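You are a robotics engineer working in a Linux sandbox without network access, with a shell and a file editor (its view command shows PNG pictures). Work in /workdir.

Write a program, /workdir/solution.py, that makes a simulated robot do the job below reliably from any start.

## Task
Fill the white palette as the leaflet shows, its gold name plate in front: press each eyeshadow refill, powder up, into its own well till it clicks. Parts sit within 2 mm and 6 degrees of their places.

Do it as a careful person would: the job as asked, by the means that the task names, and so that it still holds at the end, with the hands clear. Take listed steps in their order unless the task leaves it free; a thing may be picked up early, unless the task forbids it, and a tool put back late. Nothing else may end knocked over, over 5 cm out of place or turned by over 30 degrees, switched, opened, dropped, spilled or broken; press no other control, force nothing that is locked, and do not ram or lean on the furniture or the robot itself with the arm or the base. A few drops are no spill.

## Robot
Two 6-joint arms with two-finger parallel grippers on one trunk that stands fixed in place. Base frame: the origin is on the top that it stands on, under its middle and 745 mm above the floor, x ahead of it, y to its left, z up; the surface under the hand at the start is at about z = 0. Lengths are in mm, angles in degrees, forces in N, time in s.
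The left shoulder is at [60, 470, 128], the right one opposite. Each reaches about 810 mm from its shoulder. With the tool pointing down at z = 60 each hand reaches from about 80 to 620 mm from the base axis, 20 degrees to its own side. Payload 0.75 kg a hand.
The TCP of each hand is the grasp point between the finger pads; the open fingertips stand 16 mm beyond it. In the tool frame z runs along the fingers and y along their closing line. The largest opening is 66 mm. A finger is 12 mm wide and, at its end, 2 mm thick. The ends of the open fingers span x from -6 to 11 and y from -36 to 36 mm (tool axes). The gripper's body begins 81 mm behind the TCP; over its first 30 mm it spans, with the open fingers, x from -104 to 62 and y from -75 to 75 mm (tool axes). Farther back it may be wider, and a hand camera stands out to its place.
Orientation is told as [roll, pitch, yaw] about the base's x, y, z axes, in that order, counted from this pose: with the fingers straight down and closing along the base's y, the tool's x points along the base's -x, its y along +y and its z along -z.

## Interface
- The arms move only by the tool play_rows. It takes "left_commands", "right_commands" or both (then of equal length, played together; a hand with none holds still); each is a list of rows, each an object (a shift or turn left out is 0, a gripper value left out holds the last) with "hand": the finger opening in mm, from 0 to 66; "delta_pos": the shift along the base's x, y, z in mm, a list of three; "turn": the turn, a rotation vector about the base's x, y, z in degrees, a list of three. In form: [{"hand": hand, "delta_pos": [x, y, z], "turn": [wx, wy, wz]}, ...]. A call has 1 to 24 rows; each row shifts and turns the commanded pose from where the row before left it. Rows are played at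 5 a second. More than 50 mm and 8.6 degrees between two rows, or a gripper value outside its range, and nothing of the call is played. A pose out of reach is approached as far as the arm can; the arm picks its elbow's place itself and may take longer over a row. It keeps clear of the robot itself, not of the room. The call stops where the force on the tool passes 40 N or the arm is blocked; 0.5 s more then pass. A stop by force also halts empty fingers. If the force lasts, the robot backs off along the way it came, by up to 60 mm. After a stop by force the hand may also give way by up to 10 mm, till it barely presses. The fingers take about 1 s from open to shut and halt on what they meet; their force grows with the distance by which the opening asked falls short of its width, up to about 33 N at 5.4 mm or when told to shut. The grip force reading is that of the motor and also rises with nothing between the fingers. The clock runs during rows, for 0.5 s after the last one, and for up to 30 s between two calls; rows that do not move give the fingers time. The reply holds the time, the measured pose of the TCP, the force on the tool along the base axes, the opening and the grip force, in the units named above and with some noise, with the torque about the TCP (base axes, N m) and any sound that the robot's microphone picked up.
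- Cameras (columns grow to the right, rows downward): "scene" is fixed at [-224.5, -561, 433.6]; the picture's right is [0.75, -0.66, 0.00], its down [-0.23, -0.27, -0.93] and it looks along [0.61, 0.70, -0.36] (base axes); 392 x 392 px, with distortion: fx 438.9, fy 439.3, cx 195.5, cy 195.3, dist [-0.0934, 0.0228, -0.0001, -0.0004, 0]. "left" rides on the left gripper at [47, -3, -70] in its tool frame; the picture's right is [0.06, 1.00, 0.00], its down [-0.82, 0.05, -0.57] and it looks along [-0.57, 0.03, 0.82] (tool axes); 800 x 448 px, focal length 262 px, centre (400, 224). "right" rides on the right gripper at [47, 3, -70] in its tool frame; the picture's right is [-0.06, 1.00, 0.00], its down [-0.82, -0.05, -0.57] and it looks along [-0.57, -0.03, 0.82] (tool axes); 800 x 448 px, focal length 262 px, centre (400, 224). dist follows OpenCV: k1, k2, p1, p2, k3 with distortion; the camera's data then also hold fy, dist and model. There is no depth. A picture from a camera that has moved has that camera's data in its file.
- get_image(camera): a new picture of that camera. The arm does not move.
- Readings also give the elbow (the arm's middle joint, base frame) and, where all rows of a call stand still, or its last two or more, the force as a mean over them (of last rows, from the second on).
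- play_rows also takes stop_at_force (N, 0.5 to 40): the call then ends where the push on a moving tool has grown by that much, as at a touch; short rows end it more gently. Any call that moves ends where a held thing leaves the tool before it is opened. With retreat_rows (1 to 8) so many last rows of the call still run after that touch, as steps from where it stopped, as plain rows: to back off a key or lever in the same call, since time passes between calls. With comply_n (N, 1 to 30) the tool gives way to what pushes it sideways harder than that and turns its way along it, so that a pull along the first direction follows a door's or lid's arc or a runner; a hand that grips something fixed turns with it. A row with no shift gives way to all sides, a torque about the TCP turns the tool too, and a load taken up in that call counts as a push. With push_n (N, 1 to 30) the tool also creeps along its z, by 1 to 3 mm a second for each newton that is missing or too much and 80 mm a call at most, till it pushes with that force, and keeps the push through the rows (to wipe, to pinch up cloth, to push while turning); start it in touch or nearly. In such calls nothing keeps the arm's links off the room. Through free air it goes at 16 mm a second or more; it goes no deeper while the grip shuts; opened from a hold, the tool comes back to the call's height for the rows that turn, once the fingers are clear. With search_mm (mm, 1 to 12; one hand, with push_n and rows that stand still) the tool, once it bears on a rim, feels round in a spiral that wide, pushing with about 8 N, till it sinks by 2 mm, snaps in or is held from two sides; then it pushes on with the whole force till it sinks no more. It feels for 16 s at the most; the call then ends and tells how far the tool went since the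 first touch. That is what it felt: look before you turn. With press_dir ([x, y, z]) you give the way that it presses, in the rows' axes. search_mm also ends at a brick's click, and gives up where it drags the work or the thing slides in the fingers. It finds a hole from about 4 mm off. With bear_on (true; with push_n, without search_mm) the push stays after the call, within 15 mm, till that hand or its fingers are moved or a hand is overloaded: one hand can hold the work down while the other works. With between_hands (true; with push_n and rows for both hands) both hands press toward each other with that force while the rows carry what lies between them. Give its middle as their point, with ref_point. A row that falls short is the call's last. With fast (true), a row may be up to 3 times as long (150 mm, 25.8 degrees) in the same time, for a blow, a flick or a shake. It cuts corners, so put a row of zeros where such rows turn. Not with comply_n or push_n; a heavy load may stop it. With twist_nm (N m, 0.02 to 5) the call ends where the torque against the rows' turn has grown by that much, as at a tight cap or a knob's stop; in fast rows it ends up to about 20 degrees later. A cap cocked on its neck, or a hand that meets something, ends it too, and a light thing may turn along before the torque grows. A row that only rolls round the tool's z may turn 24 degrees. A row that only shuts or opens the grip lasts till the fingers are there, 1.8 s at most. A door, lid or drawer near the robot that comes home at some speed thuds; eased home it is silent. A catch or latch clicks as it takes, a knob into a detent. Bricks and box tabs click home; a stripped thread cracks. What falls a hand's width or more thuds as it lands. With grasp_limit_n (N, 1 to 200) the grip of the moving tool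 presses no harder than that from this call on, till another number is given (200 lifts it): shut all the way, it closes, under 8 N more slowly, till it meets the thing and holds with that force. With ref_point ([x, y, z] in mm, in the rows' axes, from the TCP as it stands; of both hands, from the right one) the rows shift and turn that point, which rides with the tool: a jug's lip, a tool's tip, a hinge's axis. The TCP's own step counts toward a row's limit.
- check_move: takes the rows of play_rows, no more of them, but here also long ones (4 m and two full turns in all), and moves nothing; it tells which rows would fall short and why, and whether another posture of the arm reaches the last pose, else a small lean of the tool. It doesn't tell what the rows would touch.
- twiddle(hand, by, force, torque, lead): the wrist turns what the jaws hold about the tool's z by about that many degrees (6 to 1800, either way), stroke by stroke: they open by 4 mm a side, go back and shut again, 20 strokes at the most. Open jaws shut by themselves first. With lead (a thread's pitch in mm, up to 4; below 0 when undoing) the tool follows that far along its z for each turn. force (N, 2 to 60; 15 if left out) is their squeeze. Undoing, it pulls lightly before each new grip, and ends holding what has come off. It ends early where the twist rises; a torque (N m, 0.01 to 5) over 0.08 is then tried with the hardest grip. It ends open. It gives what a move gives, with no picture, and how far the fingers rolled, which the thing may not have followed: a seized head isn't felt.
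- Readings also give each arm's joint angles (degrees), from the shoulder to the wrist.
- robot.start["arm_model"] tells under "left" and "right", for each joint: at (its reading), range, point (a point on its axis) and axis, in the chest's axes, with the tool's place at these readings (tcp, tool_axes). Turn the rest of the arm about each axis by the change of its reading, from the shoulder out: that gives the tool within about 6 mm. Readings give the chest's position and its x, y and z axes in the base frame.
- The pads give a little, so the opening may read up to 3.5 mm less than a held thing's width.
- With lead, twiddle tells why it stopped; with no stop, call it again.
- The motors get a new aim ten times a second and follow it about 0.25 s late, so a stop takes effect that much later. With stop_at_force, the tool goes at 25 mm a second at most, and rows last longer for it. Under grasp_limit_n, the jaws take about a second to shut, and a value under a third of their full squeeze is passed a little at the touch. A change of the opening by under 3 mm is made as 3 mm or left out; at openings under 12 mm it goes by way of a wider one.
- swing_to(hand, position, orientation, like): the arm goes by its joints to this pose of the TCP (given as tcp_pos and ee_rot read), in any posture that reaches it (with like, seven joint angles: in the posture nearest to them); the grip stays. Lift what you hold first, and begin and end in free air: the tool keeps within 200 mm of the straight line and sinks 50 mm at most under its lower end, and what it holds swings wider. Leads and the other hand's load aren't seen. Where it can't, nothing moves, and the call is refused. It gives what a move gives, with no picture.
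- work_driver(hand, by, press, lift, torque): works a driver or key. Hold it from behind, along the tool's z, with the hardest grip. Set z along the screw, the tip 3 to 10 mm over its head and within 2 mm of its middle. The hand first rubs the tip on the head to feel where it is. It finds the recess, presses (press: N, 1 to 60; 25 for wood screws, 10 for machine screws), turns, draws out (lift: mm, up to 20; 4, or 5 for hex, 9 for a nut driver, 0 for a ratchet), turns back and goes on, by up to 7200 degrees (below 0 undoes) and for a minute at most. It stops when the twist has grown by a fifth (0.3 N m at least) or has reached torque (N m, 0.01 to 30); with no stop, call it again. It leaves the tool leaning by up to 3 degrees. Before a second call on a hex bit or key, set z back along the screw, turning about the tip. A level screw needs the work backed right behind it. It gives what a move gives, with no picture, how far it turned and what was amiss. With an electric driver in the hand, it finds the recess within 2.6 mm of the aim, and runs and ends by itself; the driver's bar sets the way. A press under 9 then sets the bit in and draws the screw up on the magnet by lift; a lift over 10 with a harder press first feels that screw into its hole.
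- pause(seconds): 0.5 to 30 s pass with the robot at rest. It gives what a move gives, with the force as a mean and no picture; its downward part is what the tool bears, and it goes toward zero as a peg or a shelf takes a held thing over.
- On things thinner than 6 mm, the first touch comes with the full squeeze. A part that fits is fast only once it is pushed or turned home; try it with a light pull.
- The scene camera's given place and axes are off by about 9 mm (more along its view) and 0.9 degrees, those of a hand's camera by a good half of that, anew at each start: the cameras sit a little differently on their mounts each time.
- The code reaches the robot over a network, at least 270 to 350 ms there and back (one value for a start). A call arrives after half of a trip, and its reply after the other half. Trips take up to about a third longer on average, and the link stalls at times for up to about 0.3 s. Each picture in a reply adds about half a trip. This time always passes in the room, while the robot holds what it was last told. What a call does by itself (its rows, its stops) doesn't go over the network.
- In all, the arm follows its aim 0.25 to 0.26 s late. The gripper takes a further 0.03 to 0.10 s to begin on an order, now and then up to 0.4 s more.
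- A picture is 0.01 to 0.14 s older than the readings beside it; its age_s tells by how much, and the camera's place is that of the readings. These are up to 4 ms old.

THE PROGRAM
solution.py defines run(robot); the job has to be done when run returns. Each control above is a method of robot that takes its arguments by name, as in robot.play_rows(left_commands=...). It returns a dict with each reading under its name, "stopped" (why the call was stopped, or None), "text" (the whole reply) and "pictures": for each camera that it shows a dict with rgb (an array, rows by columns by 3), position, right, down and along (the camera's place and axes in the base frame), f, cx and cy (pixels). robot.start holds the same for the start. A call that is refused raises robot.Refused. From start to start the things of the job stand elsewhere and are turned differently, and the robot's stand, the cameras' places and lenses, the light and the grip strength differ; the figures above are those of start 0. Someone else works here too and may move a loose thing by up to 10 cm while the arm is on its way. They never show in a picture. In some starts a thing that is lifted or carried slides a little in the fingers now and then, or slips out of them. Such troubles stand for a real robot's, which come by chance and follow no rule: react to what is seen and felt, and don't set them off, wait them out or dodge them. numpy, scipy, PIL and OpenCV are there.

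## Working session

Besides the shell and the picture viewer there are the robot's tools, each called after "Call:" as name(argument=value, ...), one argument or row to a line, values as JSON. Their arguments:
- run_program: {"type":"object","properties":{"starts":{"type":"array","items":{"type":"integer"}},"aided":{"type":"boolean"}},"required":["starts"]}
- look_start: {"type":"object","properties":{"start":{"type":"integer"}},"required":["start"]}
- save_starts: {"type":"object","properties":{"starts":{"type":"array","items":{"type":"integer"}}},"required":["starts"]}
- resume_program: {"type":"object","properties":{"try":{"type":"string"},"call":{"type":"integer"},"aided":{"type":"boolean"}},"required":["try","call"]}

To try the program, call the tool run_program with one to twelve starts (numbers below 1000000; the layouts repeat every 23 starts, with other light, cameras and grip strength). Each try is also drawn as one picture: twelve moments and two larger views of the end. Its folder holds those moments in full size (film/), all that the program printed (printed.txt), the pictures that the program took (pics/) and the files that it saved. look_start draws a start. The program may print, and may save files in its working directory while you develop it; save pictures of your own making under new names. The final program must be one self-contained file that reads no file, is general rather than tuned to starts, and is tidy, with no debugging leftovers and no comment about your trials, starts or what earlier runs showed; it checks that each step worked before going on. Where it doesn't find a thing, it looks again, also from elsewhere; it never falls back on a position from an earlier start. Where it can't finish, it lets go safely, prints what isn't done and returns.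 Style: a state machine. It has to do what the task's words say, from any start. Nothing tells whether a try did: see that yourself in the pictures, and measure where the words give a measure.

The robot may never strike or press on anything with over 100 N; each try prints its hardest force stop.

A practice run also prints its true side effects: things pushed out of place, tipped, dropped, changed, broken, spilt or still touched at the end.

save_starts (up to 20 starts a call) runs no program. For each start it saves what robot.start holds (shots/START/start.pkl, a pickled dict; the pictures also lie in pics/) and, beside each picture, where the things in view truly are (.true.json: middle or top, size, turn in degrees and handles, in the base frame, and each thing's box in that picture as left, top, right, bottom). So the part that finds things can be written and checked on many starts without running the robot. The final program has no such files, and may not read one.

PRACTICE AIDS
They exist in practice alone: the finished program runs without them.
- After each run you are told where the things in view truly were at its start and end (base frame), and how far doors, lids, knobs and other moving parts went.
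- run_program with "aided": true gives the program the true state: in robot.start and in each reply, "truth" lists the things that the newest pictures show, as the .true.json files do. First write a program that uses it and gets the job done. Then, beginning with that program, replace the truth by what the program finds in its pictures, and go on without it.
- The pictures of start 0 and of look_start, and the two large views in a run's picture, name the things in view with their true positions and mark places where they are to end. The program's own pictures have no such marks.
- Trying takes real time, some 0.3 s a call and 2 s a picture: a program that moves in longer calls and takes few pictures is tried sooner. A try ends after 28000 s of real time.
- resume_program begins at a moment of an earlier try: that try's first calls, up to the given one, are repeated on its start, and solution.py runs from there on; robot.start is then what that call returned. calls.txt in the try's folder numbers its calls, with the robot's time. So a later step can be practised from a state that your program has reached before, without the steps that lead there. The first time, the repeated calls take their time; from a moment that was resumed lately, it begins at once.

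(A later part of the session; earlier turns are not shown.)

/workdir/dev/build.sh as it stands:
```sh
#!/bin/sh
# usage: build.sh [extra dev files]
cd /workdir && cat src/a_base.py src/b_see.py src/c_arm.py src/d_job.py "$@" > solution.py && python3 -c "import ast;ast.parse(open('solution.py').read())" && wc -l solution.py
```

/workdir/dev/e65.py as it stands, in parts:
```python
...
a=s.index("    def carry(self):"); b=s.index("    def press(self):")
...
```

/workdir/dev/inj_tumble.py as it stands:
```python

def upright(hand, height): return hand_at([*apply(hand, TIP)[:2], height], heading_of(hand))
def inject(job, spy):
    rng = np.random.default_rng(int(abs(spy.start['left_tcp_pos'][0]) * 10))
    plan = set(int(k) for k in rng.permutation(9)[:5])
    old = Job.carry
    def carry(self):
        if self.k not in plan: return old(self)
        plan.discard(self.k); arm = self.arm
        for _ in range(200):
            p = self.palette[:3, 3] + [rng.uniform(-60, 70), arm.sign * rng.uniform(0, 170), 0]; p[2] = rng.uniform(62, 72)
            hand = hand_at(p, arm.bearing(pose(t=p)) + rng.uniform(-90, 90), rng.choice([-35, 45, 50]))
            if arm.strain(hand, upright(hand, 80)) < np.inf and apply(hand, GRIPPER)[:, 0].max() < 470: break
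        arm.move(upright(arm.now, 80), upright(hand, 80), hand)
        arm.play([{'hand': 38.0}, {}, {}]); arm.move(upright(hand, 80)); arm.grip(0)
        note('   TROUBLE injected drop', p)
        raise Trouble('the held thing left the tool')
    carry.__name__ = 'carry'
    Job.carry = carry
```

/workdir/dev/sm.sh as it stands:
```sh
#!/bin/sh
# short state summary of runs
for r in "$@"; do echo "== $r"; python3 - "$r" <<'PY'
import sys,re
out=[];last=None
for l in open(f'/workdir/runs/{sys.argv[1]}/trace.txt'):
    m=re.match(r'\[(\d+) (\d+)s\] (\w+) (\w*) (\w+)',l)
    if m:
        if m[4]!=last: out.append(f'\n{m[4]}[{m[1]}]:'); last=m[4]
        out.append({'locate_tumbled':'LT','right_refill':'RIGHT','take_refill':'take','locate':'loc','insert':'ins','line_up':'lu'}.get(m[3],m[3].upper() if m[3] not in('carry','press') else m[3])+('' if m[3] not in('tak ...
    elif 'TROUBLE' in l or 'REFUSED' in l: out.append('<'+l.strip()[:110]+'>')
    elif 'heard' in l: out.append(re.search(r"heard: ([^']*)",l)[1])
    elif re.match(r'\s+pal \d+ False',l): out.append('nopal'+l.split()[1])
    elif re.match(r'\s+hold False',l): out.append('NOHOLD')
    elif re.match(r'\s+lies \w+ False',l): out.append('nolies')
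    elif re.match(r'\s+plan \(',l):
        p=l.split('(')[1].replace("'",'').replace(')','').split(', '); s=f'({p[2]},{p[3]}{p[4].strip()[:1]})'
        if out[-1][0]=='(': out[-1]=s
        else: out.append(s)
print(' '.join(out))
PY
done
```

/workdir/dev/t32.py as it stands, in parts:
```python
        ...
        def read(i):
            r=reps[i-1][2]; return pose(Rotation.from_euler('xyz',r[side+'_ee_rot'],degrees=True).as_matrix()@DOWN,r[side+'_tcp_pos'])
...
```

Call:
run_program(
  starts=[636,637,638,639,640,641],
  aided=true,
)

```text
start 636: the program ran to its end; ended at 915 s after 368 calls; force stops 0; side effects: none; picture: runs/038_start636/film.png
truly, at the start (base frame, mm): white refill palette middle [297.0, 60.0, 17.0], turned -90.0 degrees; cream eyeshadow refill middle [365.0, -165.0, 16.0], turned -90.0 degrees; pink eyeshadow refill middle [245.0, 215.0, 16.0], turned -90.0 degrees; gold eyeshadow refill middle [245.0, -95.0, 16.0], turned -90.0 degrees; orange eyeshadow refill middle [365.0, 285.0, 16.0], turned -90.0 degrees; red eyeshadow refill middle [351.0, 197.0, 16.0], turned -150.0 degrees; purple eyeshadow refill middle [228.0, -154.0, 16.0], turned 36.0 degrees; teal eyeshadow refill middle [245.0, 285.0, 16.0], turned -90.0 degrees; brown eyeshadow refill middle [360.0, -105.0, 16.0], turned -49.0 degrees; black eyeshadow refill middle [305.0, 250.0, 16.0], turned -90.0 degrees; grey work board middle [325.0, 60.0, 5.0], turned -90.0 degrees; palette leaflet middle [594.0, 29.0, 133.0], turned -90.0 degrees
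truly, at the end (base frame, mm): white refill palette middle [312.0, 42.0, 17.0], turned -91.0 degrees; cream eyeshadow refill middle [367.0, 87.0, 25.0], turned -1.0 degrees; pink eyeshadow refill middle [366.0, 41.0, 25.0], turned -92.0 degrees; gold eyeshadow refill middle [364.0, -5.0, 25.0], turned -92.0 degrees; orange eyeshadow refill middle [321.0, 88.0, 25.0], turned -1.0 degrees; red eyeshadow refill middle [320.0, 42.0, 25.0], turned 180.0 degrees; purple eyeshadow refill middle [318.0, -4.0, 25.0], turned -1.0 degrees; teal eyeshadow refill middle [275.0, 89.0, 25.0], turned 180.0 degrees; brown eyeshadow refill middle [274.0, 43.0, 25.0], turned -2.0 degrees; black eyeshadow refill middle [272.0, -3.0, 25.0], turned 179.0 degrees; grey work board middle [325.0, 60.0, 5.0], turned -90.0 degrees
line_up: the held thing left the tool
carry: the held thing left the tool
line_up: the held thing left the tool
All refills have clicked into their wells.
calls 368 t 915 cpu 192

start 637: the program ran to its end; ended at 772 s after 329 calls; force stops 0; side effects: none; picture: runs/038_start637/film.png
truly, at the start (base frame, mm): white refill palette middle [297.0, 110.0, 17.0], turned -90.0 degrees; cream eyeshadow refill middle [365.0, -115.0, 16.0], turned -90.0 degrees; pink eyeshadow refill middle [245.0, 265.0, 16.0], turned -90.0 degrees; gold eyeshadow refill middle [264.0, -38.0, 16.0], turned 11.0 degrees; orange eyeshadow refill middle [382.0, 319.0, 16.0], turned -91.0 degrees; red eyeshadow refill middle [367.0, 250.0, 16.0], turned -131.0 degrees; purple eyeshadow refill middle [245.0, -115.0, 16.0], turned -90.0 degrees; teal eyeshadow refill middle [245.0, 335.0, 16.0], turned -90.0 degrees; brown eyeshadow refill middle [365.0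, -45.0, 16.0], turned -90.0 degrees; black eyeshadow refill middle [305.0, 300.0, 16.0], turned -90.0 degrees; grey work board middle [325.0, 110.0, 5.0], turned -90.0 degrees; palette leaflet middle [592.0, 110.0, 133.0], turned -90.0 degrees
truly, at the end (base frame, mm): white refill palette middle [312.0, 91.0, 17.0], turned -91.0 degrees; cream eyeshadow refill middle [367.0, 136.0, 25.0], turned -90.0 degrees; pink eyeshadow refill middle [366.0, 90.0, 25.0], turned -91.0 degrees; gold eyeshadow refill middle [365.0, 44.0, 25.0], turned -1.0 degrees; orange eyeshadow refill middle [321.0, 137.0, 25.0], turned 180.0 degrees; red eyeshadow refill middle [320.0, 91.0, 25.0], turned 180.0 degrees; purple eyeshadow refill middle [319.0, 45.0, 25.0], turned -90.0 degrees; teal eyeshadow refill middle [275.0, 137.0, 25.0], turned 89.0 degrees; brown eyeshadow refill middle [274.0, 92.0, 25.0], turned -91.0 degrees; black eyeshadow refill middle [273.0, 46.0, 25.0], turned -180.0 degrees; grey work board middle [325.0, 110.0, 5.0], turned -90.0 degrees
line_up: the held thing left the tool
carry: the held thing left the tool
line_up: the held thing left the tool
All refills have clicked into their wells.
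calls 329 t 772 cpu 155

start 638: the program ran to its end; ended at 878 s after 377 calls; force stops 0; side effects: none; picture: runs/038_start638/film.png
truly, at the start (base frame, mm): white refill palette middle [297.0, 10.0, 17.0], turned -90.0 degrees; cream eyeshadow refill middle [365.0, -215.0, 16.0], turned -90.0 degrees; pink eyeshadow refill middle [245.0, 165.0, 16.0], turned -90.0 degrees; gold eyeshadow refill middle [257.0, -164.0, 16.0], turned 41.0 degrees; orange eyeshadow refill middle [365.0, 235.0, 16.0], turned -90.0 degrees; red eyeshadow refill middle [365.0, 165.0, 16.0], turned -90.0 degrees; purple eyeshadow refill middle [245.0, -215.0, 16.0], turned -90.0 degrees; teal eyeshadow refill middle [252.0, 251.0, 16.0], turned 156.0 degrees; brown eyeshadow refill middle [351.0, -162.0, 16.0], turned 97.0 degrees; black eyeshadow refill middle [305.0, 200.0, 16.0], turned -90.0 degrees; grey work board middle [325.0, 10.0, 5.0], turned -90.0 degrees; palette leaflet middle [592.0, 10.0, 133.0], turned -90.0 degrees
truly, at the end (base frame, mm): white refill palette middle [329.0, -3.0, 17.0], turned -93.0 degrees; cream eyeshadow refill middle [385.0, 40.0, 25.0], turned -4.0 degrees; pink eyeshadow refill middle [383.0, -6.0, 25.0], turned -93.0 degrees; gold eyeshadow refill middle [380.0, -52.0, 25.0], turned 86.0 degrees; orange eyeshadow refill middle [340.0, 42.0, 25.0], turned 87.0 degrees; red eyeshadow refill middle [337.0, -4.0, 25.0], turned -93.0 degrees; purple eyeshadow refill middle [334.0, -50.0, 25.0], turned -94.0 degrees; teal eyeshadow refill middle [294.0, 45.0, 25.0], turned 177.0 degrees; brown eyeshadow refill middle [291.0, -1.0, 25.0], turned 176.0 degrees; black eyeshadow refill middle [289.0, -47.0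, 25.0], turned -92.0 degrees
carry: the held thing left the tool
line_up: the held thing left the tool
right_refill: the fingers missed the refill
line_up: the held thing left the tool
All refills have clicked into their wells.
calls 377 t 878 cpu 155

start 639: the program ran to its end; ended at 1060 s after 413 calls; force stops 0; side effects: none; picture: runs/038_start639/film.png
truly, at the start (base frame, mm): white refill palette middle [277.0, 15.0, 17.0], turned 71.0 degrees; cream eyeshadow refill middle [365.0, -215.0, 16.0], turned -90.0 degrees; pink eyeshadow refill middle [245.0, 165.0, 16.0], turned -90.0 degrees; gold eyeshadow refill middle [245.0, -145.0, 16.0], turned -90.0 degrees; orange eyeshadow refill middle [365.0, 235.0, 16.0], turned -90.0 degrees; red eyeshadow refill middle [365.0, 165.0, 16.0], turned -90.0 degrees; purple eyeshadow refill middle [261.0, -225.0, 16.0], turned 134.0 degrees; teal eyeshadow refill middle [255.0, 229.0, 16.0], turned -30.0 degrees; brown eyeshadow refill middle [365.0, -145.0, 16.0], turned -90.0 degrees; black eyeshadow refill middle [305.0, 200.0, 16.0], turned -90.0 degrees; grey work board middle [325.0, 10.0, 5.0], turned -90.0 degrees; palette leaflet middle [592.0, 10.0, 133.0], turned -90.0 degrees
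truly, at the end (base frame, mm): white refill palette middle [293.0, 19.0, 17.0], turned -91.0 degrees; cream eyeshadow refill middle [348.0, 63.0, 25.0], turned -2.0 degrees; pink eyeshadow refill middle [347.0, 17.0, 25.0], turned -90.0 degrees; gold eyeshadow refill middle [345.0, -29.0, 25.0], turned -93.0 degrees; orange eyeshadow refill middle [302.0, 64.0, 25.0], turned 179.0 degrees; red eyeshadow refill middle [301.0, 19.0, 25.0], turned -3.0 degrees; purple eyeshadow refill middle [300.0, -27.0, 25.0], turned 87.0 degrees; teal eyeshadow refill middle [256.0, 66.0, 25.0], turned -92.0 degrees; brown eyeshadow refill middle [255.0, 20.0, 25.0], turned -91.0 degrees; black eyeshadow refill middle [254.0, -26.0, 25.0], turned -90.0 degrees
take_refill: the refill is not where it was
line_up: the held thing left the tool
carry: the held thing left the tool
right_refill: the fingers missed the refill
right_refill: the fingers missed the refill
line_up: the held thing left the tool
All refills have clicked into their wells.
calls 413 t 1060 cpu 247

start 640: the program ran to its end; ended at 797 s after 337 calls; force stops 0; side effects: none; picture: runs/038_start640/film.png
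truly, at the start (base frame, mm): white refill palette middle [283.0, 134.0, 17.0], turned 160.0 degrees; cream eyeshadow refill middle [365.0, -115.0, 16.0], turned -90.0 degrees; pink eyeshadow refill middle [245.0, 265.0, 16.0], turned -90.0 degrees; gold eyeshadow refill middle [237.0, -29.0, 16.0], turned 122.0 degrees; orange eyeshadow refill middle [365.0, 335.0, 16.0], turned -90.0 degrees; red eyeshadow refill middle [365.0, 265.0, 16.0], turned -90.0 degrees; purple eyeshadow refill middle [253.0, -132.0, 16.0], turned -175.0 degrees; teal eyeshadow refill middle [256.0, 348.0, 16.0], turned 105.0 degrees; brown eyeshadow refill middle [365.0, -45.0, 16.0], turned -90.0 degrees; black eyeshadow refill middle [305.0, 300.0, 16.0], turned -90.0 degrees; grey work board middle [325.0, 110.0, 5.0], turned -90.0 degrees; palette leaflet middle [592.0, 110.0, 133.0], turned -90.0 degrees
truly, at the end (base frame, mm): white refill palette middle [291.0, 117.0, 17.0], turned -89.0 degrees; cream eyeshadow refill middle [344.0, 164.0, 25.0], turned -88.0 degrees; pink eyeshadow refill middle [345.0, 118.0, 25.0], turned -178.0 degrees; gold eyeshadow refill middle [346.0, 72.0, 25.0], turned 92.0 degrees; orange eyeshadow refill middle [298.0, 163.0, 25.0], turned -179.0 degrees; red eyeshadow refill middle [299.0, 117.0, 25.0], turned -178.0 degrees; purple eyeshadow refill middle [300.0, 71.0, 25.0], turned -178.0 degrees; teal eyeshadow refill middle [252.0, 162.0, 25.0], turned 2.0 degrees; brown eyeshadow refill middle [253.0, 116.0, 25.0], turned -88.0 degrees; black eyeshadow refill middle [254.0, 70.0, 25.0], turned -178.0 degrees; grey work board middle [325.0, 110.0, 5.0], turned -90.0 degrees
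line_up: the held thing left the tool
carry: the held thing left the tool
line_up: the held thing left the tool
All refills have clicked into their wells.
calls 337 t 797 cpu 180

start 641: the program ran to its end; ended at 1103 s after 418 calls; force stops 0; side effects: none; picture: runs/038_start641/film.png
truly, at the start (base frame, mm): white refill palette middle [297.0, 10.0, 17.0], turned -90.0 degrees; cream eyeshadow refill middle [365.0, -215.0, 16.0], turned -90.0 degrees; pink eyeshadow refill middle [245.0, 165.0, 16.0], turned -90.0 degrees; gold eyeshadow refill middle [245.0, -145.0, 16.0], turned -90.0 degrees; orange eyeshadow refill middle [365.0, 235.0, 16.0], turned -90.0 degrees; red eyeshadow refill middle [365.0, 165.0, 16.0], turned -90.0 degrees; purple eyeshadow refill middle [245.0, -215.0, 16.0], turned -90.0 degrees; teal eyeshadow refill middle [238.0, 224.0, 16.0], turned -151.0 degrees; brown eyeshadow refill middle [365.0, -145.0, 16.0], turned -90.0 degrees; black eyeshadow refill middle [305.0, 200.0, 16.0], turned -90.0 degrees; grey work board middle [325.0, 10.0, 5.0], turned -90.0 degrees; palette leaflet middle [597.0, 10.0, 133.0], turned -90.0 degrees
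truly, at the end (base frame, mm): white refill palette middle [312.0, 10.0, 17.0], turned -91.0 degrees; cream eyeshadow refill middle [367.0, 55.0, 25.0], turned -1.0 degrees; pink eyeshadow refill middle [366.0, 9.0, 25.0], turned -91.0 degrees; gold eyeshadow refill middle [365.0, -37.0, 25.0], turned -90.0 degrees; orange eyeshadow refill middle [321.0, 56.0, 25.0], turned 179.0 degrees; red eyeshadow refill middle [320.0, 10.0, 25.0], turned -91.0 degrees; purple eyeshadow refill middle [319.0, -36.0, 25.0], turned -92.0 degrees; teal eyeshadow refill middle [275.0, 57.0, 25.0], turned 180.0 degrees; brown eyeshadow refill middle [274.0, 11.0, 25.0], turned -92.0 degrees; black eyeshadow refill middle [273.0, -35.0, 25.0], turned 88.0 degrees
line_up: the held thing left the tool
take_refill: the refill is not where it was
carry: the held thing left the tool
line_up: the held thing left the tool
All refills have clicked into their wells.
calls 418 t 1103 cpu 255
```

```bash
cd /workdir; cp -r src src_038; sh dev/build.sh dev/spy.py dev/inj_tumble.py; cd dev; sh sm.sh 038_start639 038_start641 | grep TROUBLE | cut -c1-520
```

```text
1749 solution.py
gold[21]: loc (0,44) take/r <TROUBLE the refill is not where it was> RECOVER SURVEY loc (0,44) take/r carry lu ins press/r snap 
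purple[99]: loc (0,44) nopal101 (0,44) take/r carry lu <TROUBLE injected drop near [277.9 -38.4  68.3]> <TROUBLE the held thing left the tool> RECOVER SURVEY nolies LT nolies RIGHT SURVEY loc (0,44) take/r carry lu ins press/r snap 
red[157]: loc (0,44) nopal160 (0,44) take/l carry <TROUBLE injected drop travel [314.1  78.5  68.1]> <TROUBLE the held thing left the tool> RECOVER SURVEY nolies LT nolies RIGHT <TROUBLE the fingers missed the refill> RECOVER SURVEY nolies LT nolies RIGHT <TROUBLE the fingers missed the refill> RECOVER SURVEY nolies LT nopal199 RIGHT SURVEY nopal218 loc (12,44) take/r carry lu ins press/r snap 
teal[314]: loc (0,44) nopal317 (0,44) take/l carry lu <TROUBLE injected drop near [242.2  71.3  61. ]> <TROUBLE the held thing left the tool> RECOVER SURVEY nolies LT nolies RIGHT SURVEY nopal350 LT nolies RIGHT SURVEY nolies LT nolies RIGHT SURVEY loc (12,44) take/r carry lu ins press/r snap 
pink[32]: loc (12,44) take/l carry lu <TROUBLE injected drop near [348.7  32.7  62.4]> <TROUBLE the held thing left the tool> RECOVER SURVEY nolies LT nolies RIGHT SURVEY nopal68 loc (24,44) nolies SURVEY loc (24,44) take/l carry lu ins press/l snap 
cream[107]: loc (0,44r) nopal110 (0,44r) take/r SET_DOWN loc (12,44) nopal126 (12,44) take/l <TROUBLE the refill is not where it was> RECOVER SURVEY loc (24,44) nopal133 (24,44) take/l carry lu ins press/l snap 
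black[235]: loc (12,44) take/l carry <TROUBLE injected drop travel [296.3  57.1  68.1]> <TROUBLE the held thing left the tool> RECOVER SURVEY nolies nolies LT nolies RIGHT SURVEY nolies nolies LT nolies SURVEY nolies nolies LT nolies RIGHT SURVEY nopal297 loc (0,44) take/r carry lu ins press/r snap 
teal[344]: loc (0,44) take/l carry lu <TROUBLE injected drop near [269.9  74.8  53.7]> <TROUBLE the held thing left the tool> RECOVER SURVEY nolies LT nolies RIGHT SURVEY nopal380 loc (24,44) take/l carry lu ins press/l snap 
```

Call:
run_program(
  starts=[632,633,642,643],
  aided=true,
)

```text
start 632: the program ran to its end; ended at 1152 s after 459 calls; force stops 0; side effects: none; picture: runs/039_start632/film.png
truly, at the start (base frame, mm): white refill palette middle [297.0, 60.0, 17.0], turned -90.0 degrees; cream eyeshadow refill middle [365.0, -165.0, 16.0], turned -90.0 degrees; pink eyeshadow refill middle [245.0, 215.0, 16.0], turned -90.0 degrees; gold eyeshadow refill middle [245.0, -95.0, 16.0], turned -90.0 degrees; orange eyeshadow refill middle [365.0, 285.0, 16.0], turned -90.0 degrees; red eyeshadow refill middle [370.0, 221.0, 16.0], turned -171.0 degrees; purple eyeshadow refill middle [245.0, -165.0, 16.0], turned -90.0 degrees; teal eyeshadow refill middle [245.0, 285.0, 16.0], turned -90.0 degrees; brown eyeshadow refill middle [358.0, -113.0, 16.0], turned 38.0 degrees; black eyeshadow refill middle [306.0, 238.0, 16.0], turned 139.0 degrees; grey work board middle [325.0, 60.0, 5.0], turned -90.0 degrees; palette leaflet middle [592.0, 60.0, 133.0], turned -90.0 degrees
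truly, at the end (base frame, mm): white refill palette middle [316.0, 38.0, 17.0], turned -93.0 degrees; cream eyeshadow refill middle [372.0, 82.0, 25.0], turned -92.0 degrees; pink eyeshadow refill middle [369.0, 36.0, 25.0], turned -92.0 degrees; gold eyeshadow refill middle [367.0, -10.0, 25.0], turned -91.0 degrees; orange eyeshadow refill middle [326.0, 84.0, 25.0], turned 88.0 degrees; red eyeshadow refill middle [324.0, 38.0, 25.0], turned 177.0 degrees; purple eyeshadow refill middle [321.0, -8.0, 25.0], turned -92.0 degrees; teal eyeshadow refill middle [280.0, 86.0, 25.0], turned 178.0 degrees; brown eyeshadow refill middle [278.0, 40.0, 25.0], turned 88.0 degrees; black eyeshadow refill middle [275.0, -6.0, 25.0], turned 87.0 degrees; grey work board middle [325.0, 59.0, 5.0], turned -90.0 degrees
carry: the left arm cannot reach [249. -94.  96.]
carry: the held thing left the tool
right_refill: the fingers missed the refill
carry: the held thing left the tool
carry: the held thing left the tool
carry: the held thing left the tool
All refills have clicked into their wells.
calls 459 t 1152 cpu 222

start 633: the program ran to its end; ended at 1215 s after 448 calls; force stops 0; side effects: none; picture: runs/039_start633/film.png
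truly, at the start (base frame, mm): white refill palette middle [277.0, -56.0, 17.0], turned -2.0 degrees; cream eyeshadow refill middle [365.0, -265.0, 16.0], turned -90.0 degrees; pink eyeshadow refill middle [226.0, 105.0, 16.0], turned -173.0 degrees; gold eyeshadow refill middle [245.0, -195.0, 16.0], turned -90.0 degrees; orange eyeshadow refill middle [365.0, 185.0, 16.0], turned -90.0 degrees; red eyeshadow refill middle [365.0, 115.0, 16.0], turned -90.0 degrees; purple eyeshadow refill middle [245.0, -265.0, 16.0], turned -90.0 degrees; teal eyeshadow refill middle [245.0, 185.0, 16.0], turned -90.0 degrees; brown eyeshadow refill middle [346.0, -204.0, 16.0], turned -79.0 degrees; black eyeshadow refill middle [305.0, 150.0, 16.0], turned -90.0 degrees; grey work board middle [325.0, -40.0, 5.0], turned -90.0 degrees; palette leaflet middle [592.0, -40.0, 133.0], turned -90.0 degrees
truly, at the end (base frame, mm): white refill palette middle [292.0, -59.0, 17.0], turned -91.0 degrees; cream eyeshadow refill middle [347.0, -14.0, 25.0], turned -1.0 degrees; pink eyeshadow refill middle [346.0, -60.0, 25.0], turned 178.0 degrees; gold eyeshadow refill middle [345.0, -106.0, 25.0], turned -2.0 degrees; orange eyeshadow refill middle [301.0, -13.0, 25.0], turned 89.0 degrees; red eyeshadow refill middle [300.0, -59.0, 25.0], turned -91.0 degrees; purple eyeshadow refill middle [299.0, -105.0, 25.0], turned -91.0 degrees; teal eyeshadow refill middle [255.0, -12.0, 25.0], turned -91.0 degrees; brown eyeshadow refill middle [254.0, -58.0, 25.0], turned -1.0 degrees; black eyeshadow refill middle [253.0, -104.0, 25.0], turned -93.0 degrees
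carry: the held thing left the tool
carry: the right arm cannot reach [227. 106.  96.]
carry: the held thing left the tool
right_refill: the tumbled refill is not where it was
right_refill: the tumbled refill is not where it was
right_refill: the tumbled refill is not where it was
right_refill: the tumbled refill is not where it was
carry: the held thing left the tool
carry: the held thing left the tool
All refills have clicked into their wells.
calls 448 t 1215 cpu 255

start 642: the program ran to its end; ended at 958 s after 404 calls; force stops 0; side effects: none; picture: runs/039_start642/film.png
truly, at the start (base frame, mm): white refill palette middle [297.0, -90.0, 17.0], turned -90.0 degrees; cream eyeshadow refill middle [365.0, -315.0, 16.0], turned -90.0 degrees; pink eyeshadow refill middle [245.0, 65.0, 16.0], turned -90.0 degrees; gold eyeshadow refill middle [238.0, -229.0, 16.0], turned 167.0 degrees; orange eyeshadow refill middle [365.0, 135.0, 16.0], turned -90.0 degrees; red eyeshadow refill middle [365.0, 65.0, 16.0], turned -90.0 degrees; purple eyeshadow refill middle [245.0, -315.0, 16.0], turned -90.0 degrees; teal eyeshadow refill middle [245.0, 135.0, 16.0], turned -90.0 degrees; brown eyeshadow refill middle [381.0, -231.0, 16.0], turned -57.0 degrees; black eyeshadow refill middle [305.0, 100.0, 16.0], turned -90.0 degrees; grey work board middle [325.0, -90.0, 5.0], turned -90.0 degrees; palette leaflet middle [595.0, -89.0, 133.0], turned -90.0 degrees
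truly, at the end (base frame, mm): white refill palette middle [320.0, -68.0, 17.0], turned -90.0 degrees; cream eyeshadow refill middle [374.0, -22.0, 25.0], turned -89.0 degrees; pink eyeshadow refill middle [374.0, -68.0, 25.0], turned -90.0 degrees; gold eyeshadow refill middle [374.0, -114.0, 25.0], turned -180.0 degrees; orange eyeshadow refill middle [328.0, -22.0, 25.0], turned -90.0 degrees; red eyeshadow refill middle [328.0, -68.0, 25.0], turned 0.0 degrees; purple eyeshadow refill middle [328.0, -114.0, 25.0], turned 1.0 degrees; teal eyeshadow refill middle [282.0, -22.0, 25.0], turned 89.0 degrees; brown eyeshadow refill middle [282.0, -68.0, 25.0], turned 0.0 degrees; black eyeshadow refill middle [282.0, -114.0, 25.0], turned -90.0 degrees; grey work board middle [326.0, -90.0, 5.0], turned -90.0 degrees
carry: the held thing left the tool
carry: the held thing left the tool
carry: the held thing left the tool
carry: the right arm cannot reach [306. 105.  96.]
carry: the held thing left the tool
All refills have clicked into their wells.
calls 404 t 957 cpu 167

start 643: the program ran to its end; ended at 909 s after 372 calls; force stops 0; side effects: none; picture: runs/039_start643/film.png
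truly, at the start (base frame, mm): white refill palette middle [297.0, 60.0, 17.0], turned -90.0 degrees; cream eyeshadow refill middle [365.0, -165.0, 16.0], turned -90.0 degrees; pink eyeshadow refill middle [245.0, 215.0, 16.0], turned -90.0 degrees; gold eyeshadow refill middle [245.0, -95.0, 16.0], turned -90.0 degrees; orange eyeshadow refill middle [365.0, 285.0, 16.0], turned -90.0 degrees; red eyeshadow refill middle [365.0, 215.0, 16.0], turned -90.0 degrees; purple eyeshadow refill middle [245.0, -165.0, 16.0], turned -90.0 degrees; teal eyeshadow refill middle [245.0, 285.0, 16.0], turned -90.0 degrees; brown eyeshadow refill middle [365.0, -95.0, 16.0], turned -90.0 degrees; black eyeshadow refill middle [305.0, 250.0, 16.0], turned -90.0 degrees; grey work board middle [325.0, 60.0, 5.0], turned -90.0 degrees; palette leaflet middle [592.0, 60.0, 133.0], turned -90.0 degrees
truly, at the end (base frame, mm): white refill palette middle [305.0, 45.0, 17.0], turned -89.0 degrees; cream eyeshadow refill middle [359.0, 91.0, 25.0], turned 91.0 degrees; pink eyeshadow refill middle [359.0, 45.0, 25.0], turned -89.0 degrees; gold eyeshadow refill middle [360.0, -1.0, 25.0], turned -89.0 degrees; orange eyeshadow refill middle [313.0, 91.0, 25.0], turned -179.0 degrees; red eyeshadow refill middle [313.0, 45.0, 25.0], turned -179.0 degrees; purple eyeshadow refill middle [314.0, -1.0, 25.0], turned -90.0 degrees; teal eyeshadow refill middle [267.0, 90.0, 25.0], turned -179.0 degrees; brown eyeshadow refill middle [267.0, 44.0, 25.0], turned -178.0 degrees; black eyeshadow refill middle [268.0, -2.0, 25.0], turned -179.0 degrees; grey work board middle [325.0, 60.0, 5.0], turned -90.0 degrees
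carry: the left arm cannot reach [248. -97.  96.]
carry: the held thing left the tool
carry: the held thing left the tool
right_refill: the fingers missed the refill
carry: the left arm stopped: stopped in row 21 (left hand): the held thing left the tool; the commanded pose is now the measured one
carry: the held thing left the tool
All refills have clicked into their wells.
calls 372 t 909 cpu 154
```

```bash
cd /workdir; sh dev/build.sh; grep -nE "truth|pickle|SCORES|\bP\[|open\(|inject|spy|TODO|debug|start [0-9]|trial" solution.py; awk 'length>128{print FNR": "length}' solution.py; python3 - <<'EOF'
import ast,re,collections
s=open('/workdir/solution.py').read(); t=ast.parse(s)
words=collections.Counter(re.findall(r'[A-Za-z_]\w*',s))
defs=[n.name for n in ast.walk(t) if isinstance(n,(ast.FunctionDef,ast.ClassDef))]
defs+=[x.id for n in ast.walk(t) if isinstance(n,ast.Assign) for tg in n.targets for x in ast.walk(tg) if isinstance(x,ast.Name)]
defs+=[x.attr for n in ast.walk(t) if isinstance(n,ast.Assign) for tg in n.targets for x in ast.walk(tg) if isinstance(x,ast.Attribute)]
defs+=[a.asname or a.name for n in t.body if isinstance(n,(ast.Import,ast.ImportFrom)) for a in n.names]
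print('used once:',sorted({d for d in defs if words[d]<2}))
for f in ast.walk(t):
    if isinstance(f,ast.FunctionDef):
        used={x.id for x in ast.walk(f) if isinstance(x,ast.Name) and isinstance(x.ctx,ast.Load)}
        un=[a.arg for a in f.args.args if a.arg not in used and a.arg!='self']+[x.id for x in ast.walk(f) if isinstance(x,ast.Name) and isinstance(x.ctx,ast.Store) and x.id not in used and x.id!='_']
        if un: print(f.name,un)
import builtins
top=set(dir(builtins))|set(defs)|{a.arg for f in ast.walk(t) if isinstance(f,(ast.FunctionDef,ast.Lambda)) for a in f.args.args+([f.args.vararg] if f.args.vararg else [])}|{x.id for x in ast.walk(t) if isinstance(x,ast.Name) and isinstance(x.ctx,ast.Store)}|{h.name for h in ast.walk(t) if isinstance(h,ast.ExceptHandler)}
print('undefined:',{x.id for x in ast.walk(t) if isinstance(x,ast.Name)}-top)
EOF
grep -n "#" solution.py | grep -v "# -----" | sed 's/.*# /# /' | tr '\n' ' ' | cut -c1-4000; sed -n '/finding a refill that has tumbled/,/def match/p' solution.py
```

```text
1637 solution.py
used once: ['__add__', '__getitem__', '__len__']
undefined: set()
# the leaflet leans back from beyond it # in the leaflet's order # the height of the powder of a refill on the board # a seated refill above the palette # between the fingertips, in the tool frame # its outline as the hand's camera sees it # the tool's axes at zero roll, pitch and yaw # the slack of a fit, by how good its guess is # a side that faces the camera ends at its foot # the slack of a fit where the refill lies flat # the same, where its size is to tell its distance # a pale powder meets its rim in a faint edge; a dark one is grainy # in the camera frame # in these, shadows hardly show # neither its size nor the arm tells the distance well # a refill's rounded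 corners, from its middle # what it may rest on # of the fingertips # the third of the seven readings is fixed # of the shoulder, for each mm of reach # the tool in its camera, and how well the fingers showed it # ---- readings and pictures # ---- reach # ---- moves # a leaning hand reaches farther, at that cost # of setting a refill down for the other hand # of the fingertips below the powder # The refill goes in tilted, its lowest corner first, and slides into the well's corner, which sets it right. # Each stage gives how far that corner is short of the well's corner and how high it is above the palette. # counted from the side that the hand faces # the hand's lean as it takes the refill and as it sets it down # if only moved, it needs room to be swung next # the palette's yaw with its name plate toward the robot # the one at work # the printed shade for each well # for each well, how its refill's shade differs from the printed one # for each well, the last sighting of its refill # for each well, where its refill lay on the board at first # the wells that hold their refills # the number of the well at hand # of its refill # the pose, in the tool frame, of what the hand holds # follows a refill that is held powder up # ---- what is known and seen # ---- states: getting ready # ---- states: one refill # its size may have deceived, so the arm's height counts this time # ---- states: a refill that has tumbled # at a slant, one that stands on its side can pass for a flat one # ---- states: troubles and the end 
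# ---------------------------------------------------------------- finding a refill that has tumbled

MIDDLE = np.array([0, 0, -REFILL_HEIGHT / 2])
BOX = grid((-14.3, 14.3), (-14.3, 14.3), (-6, 6)).reshape(-1, 3)  # a refill's rounded corners, from its middle
SKIN = grid((-14, 0, 14), (-14, 0, 14), (-6.5, 6.5)).reshape(-1, 3)
FACES = [*(('wall', BOX @ d > 0) for d in SIDES), ('powder', BOX[:, 2] > 0), ('underside', BOX[:, 2] < 0)]
LIES = [yawed(yaw) @ turn([tilt, 0, 0]) for tilt in (0, 40, 90, 140, 180) for yaw in range(0, 360 if tilt % 180 else 90, 10)]


def likeliest(fits):
    return max(fits, key=lambda fit: fit[0], default=(0.0, None))


class CloseUp:
    """The part of a view around a point, seen straight on, without what is known to be something else.

    A refill shows in it by its edges and its paint, which is on all of it but the rim and the mirror-like underside.
    """
    STEP, HALF = 0.6, 75

    def __init__(self, overview, known, point, wanted, props):
        view, span = overview.view, self.STEP * np.arange(-self.HALF, self.HALF + 1)
        self.point, self.toward, self.eye = point, view.toward, view.cam[:3, 3]
        self.frame = pose(Rotation.align_vectors(point - self.eye, [0, 0, 1])[0].as_matrix(), self.eye)
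        self.distance = norm(point - self.eye)
        uv = view.project(inv(view.cam) @ self.frame, grid(span, span, [self.distance])[:, :, 0].swapaxes(0, 1))
        shades = shade(blur(sample(view.image, uv), 0.7), overview.ground(point))
        change = norm(np.dstack(np.gradient(shades, axis=(0, 1))), axis=2)
        edges = view.shows(uv, grow(view.hidden, 2)) * blur(change / (change + 0.03), 0.8)
        self.edges = edges - blur(edges, 4) / 2
        self.seen = np.float32(view.shows(uv, known))
        self.paint = self.seen * painted(shades, wanted, overview.white())
        self.props = [(T, half) for T, half in props if gap(T, half, point) < 30]  # what it may rest on

    def floor(self, points, margin):
        tops = [np.where(gap(T, half, points) < margin, T[2, 3], BOARD_TOP) for T, half in self.props]
        return np.max(tops, 0, initial=BOARD_TOP)

    def oddness(self, T):
        """How far the pose is from resting on something and, on the open board, from doing so with a whole face."""
        points = apply(T, SKIN)
        sunk, afloat = (self.floor(points, -4) - points[:, 2]).max(), (points[:, 2] - self.floor(points, 4)).min()
        return 0.015 * max(0, sunk, afloat) + abs(wrap(tilt_of(T), 90)) * (0.0007 if self.props else 0.004)

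    def match(self, T):
```

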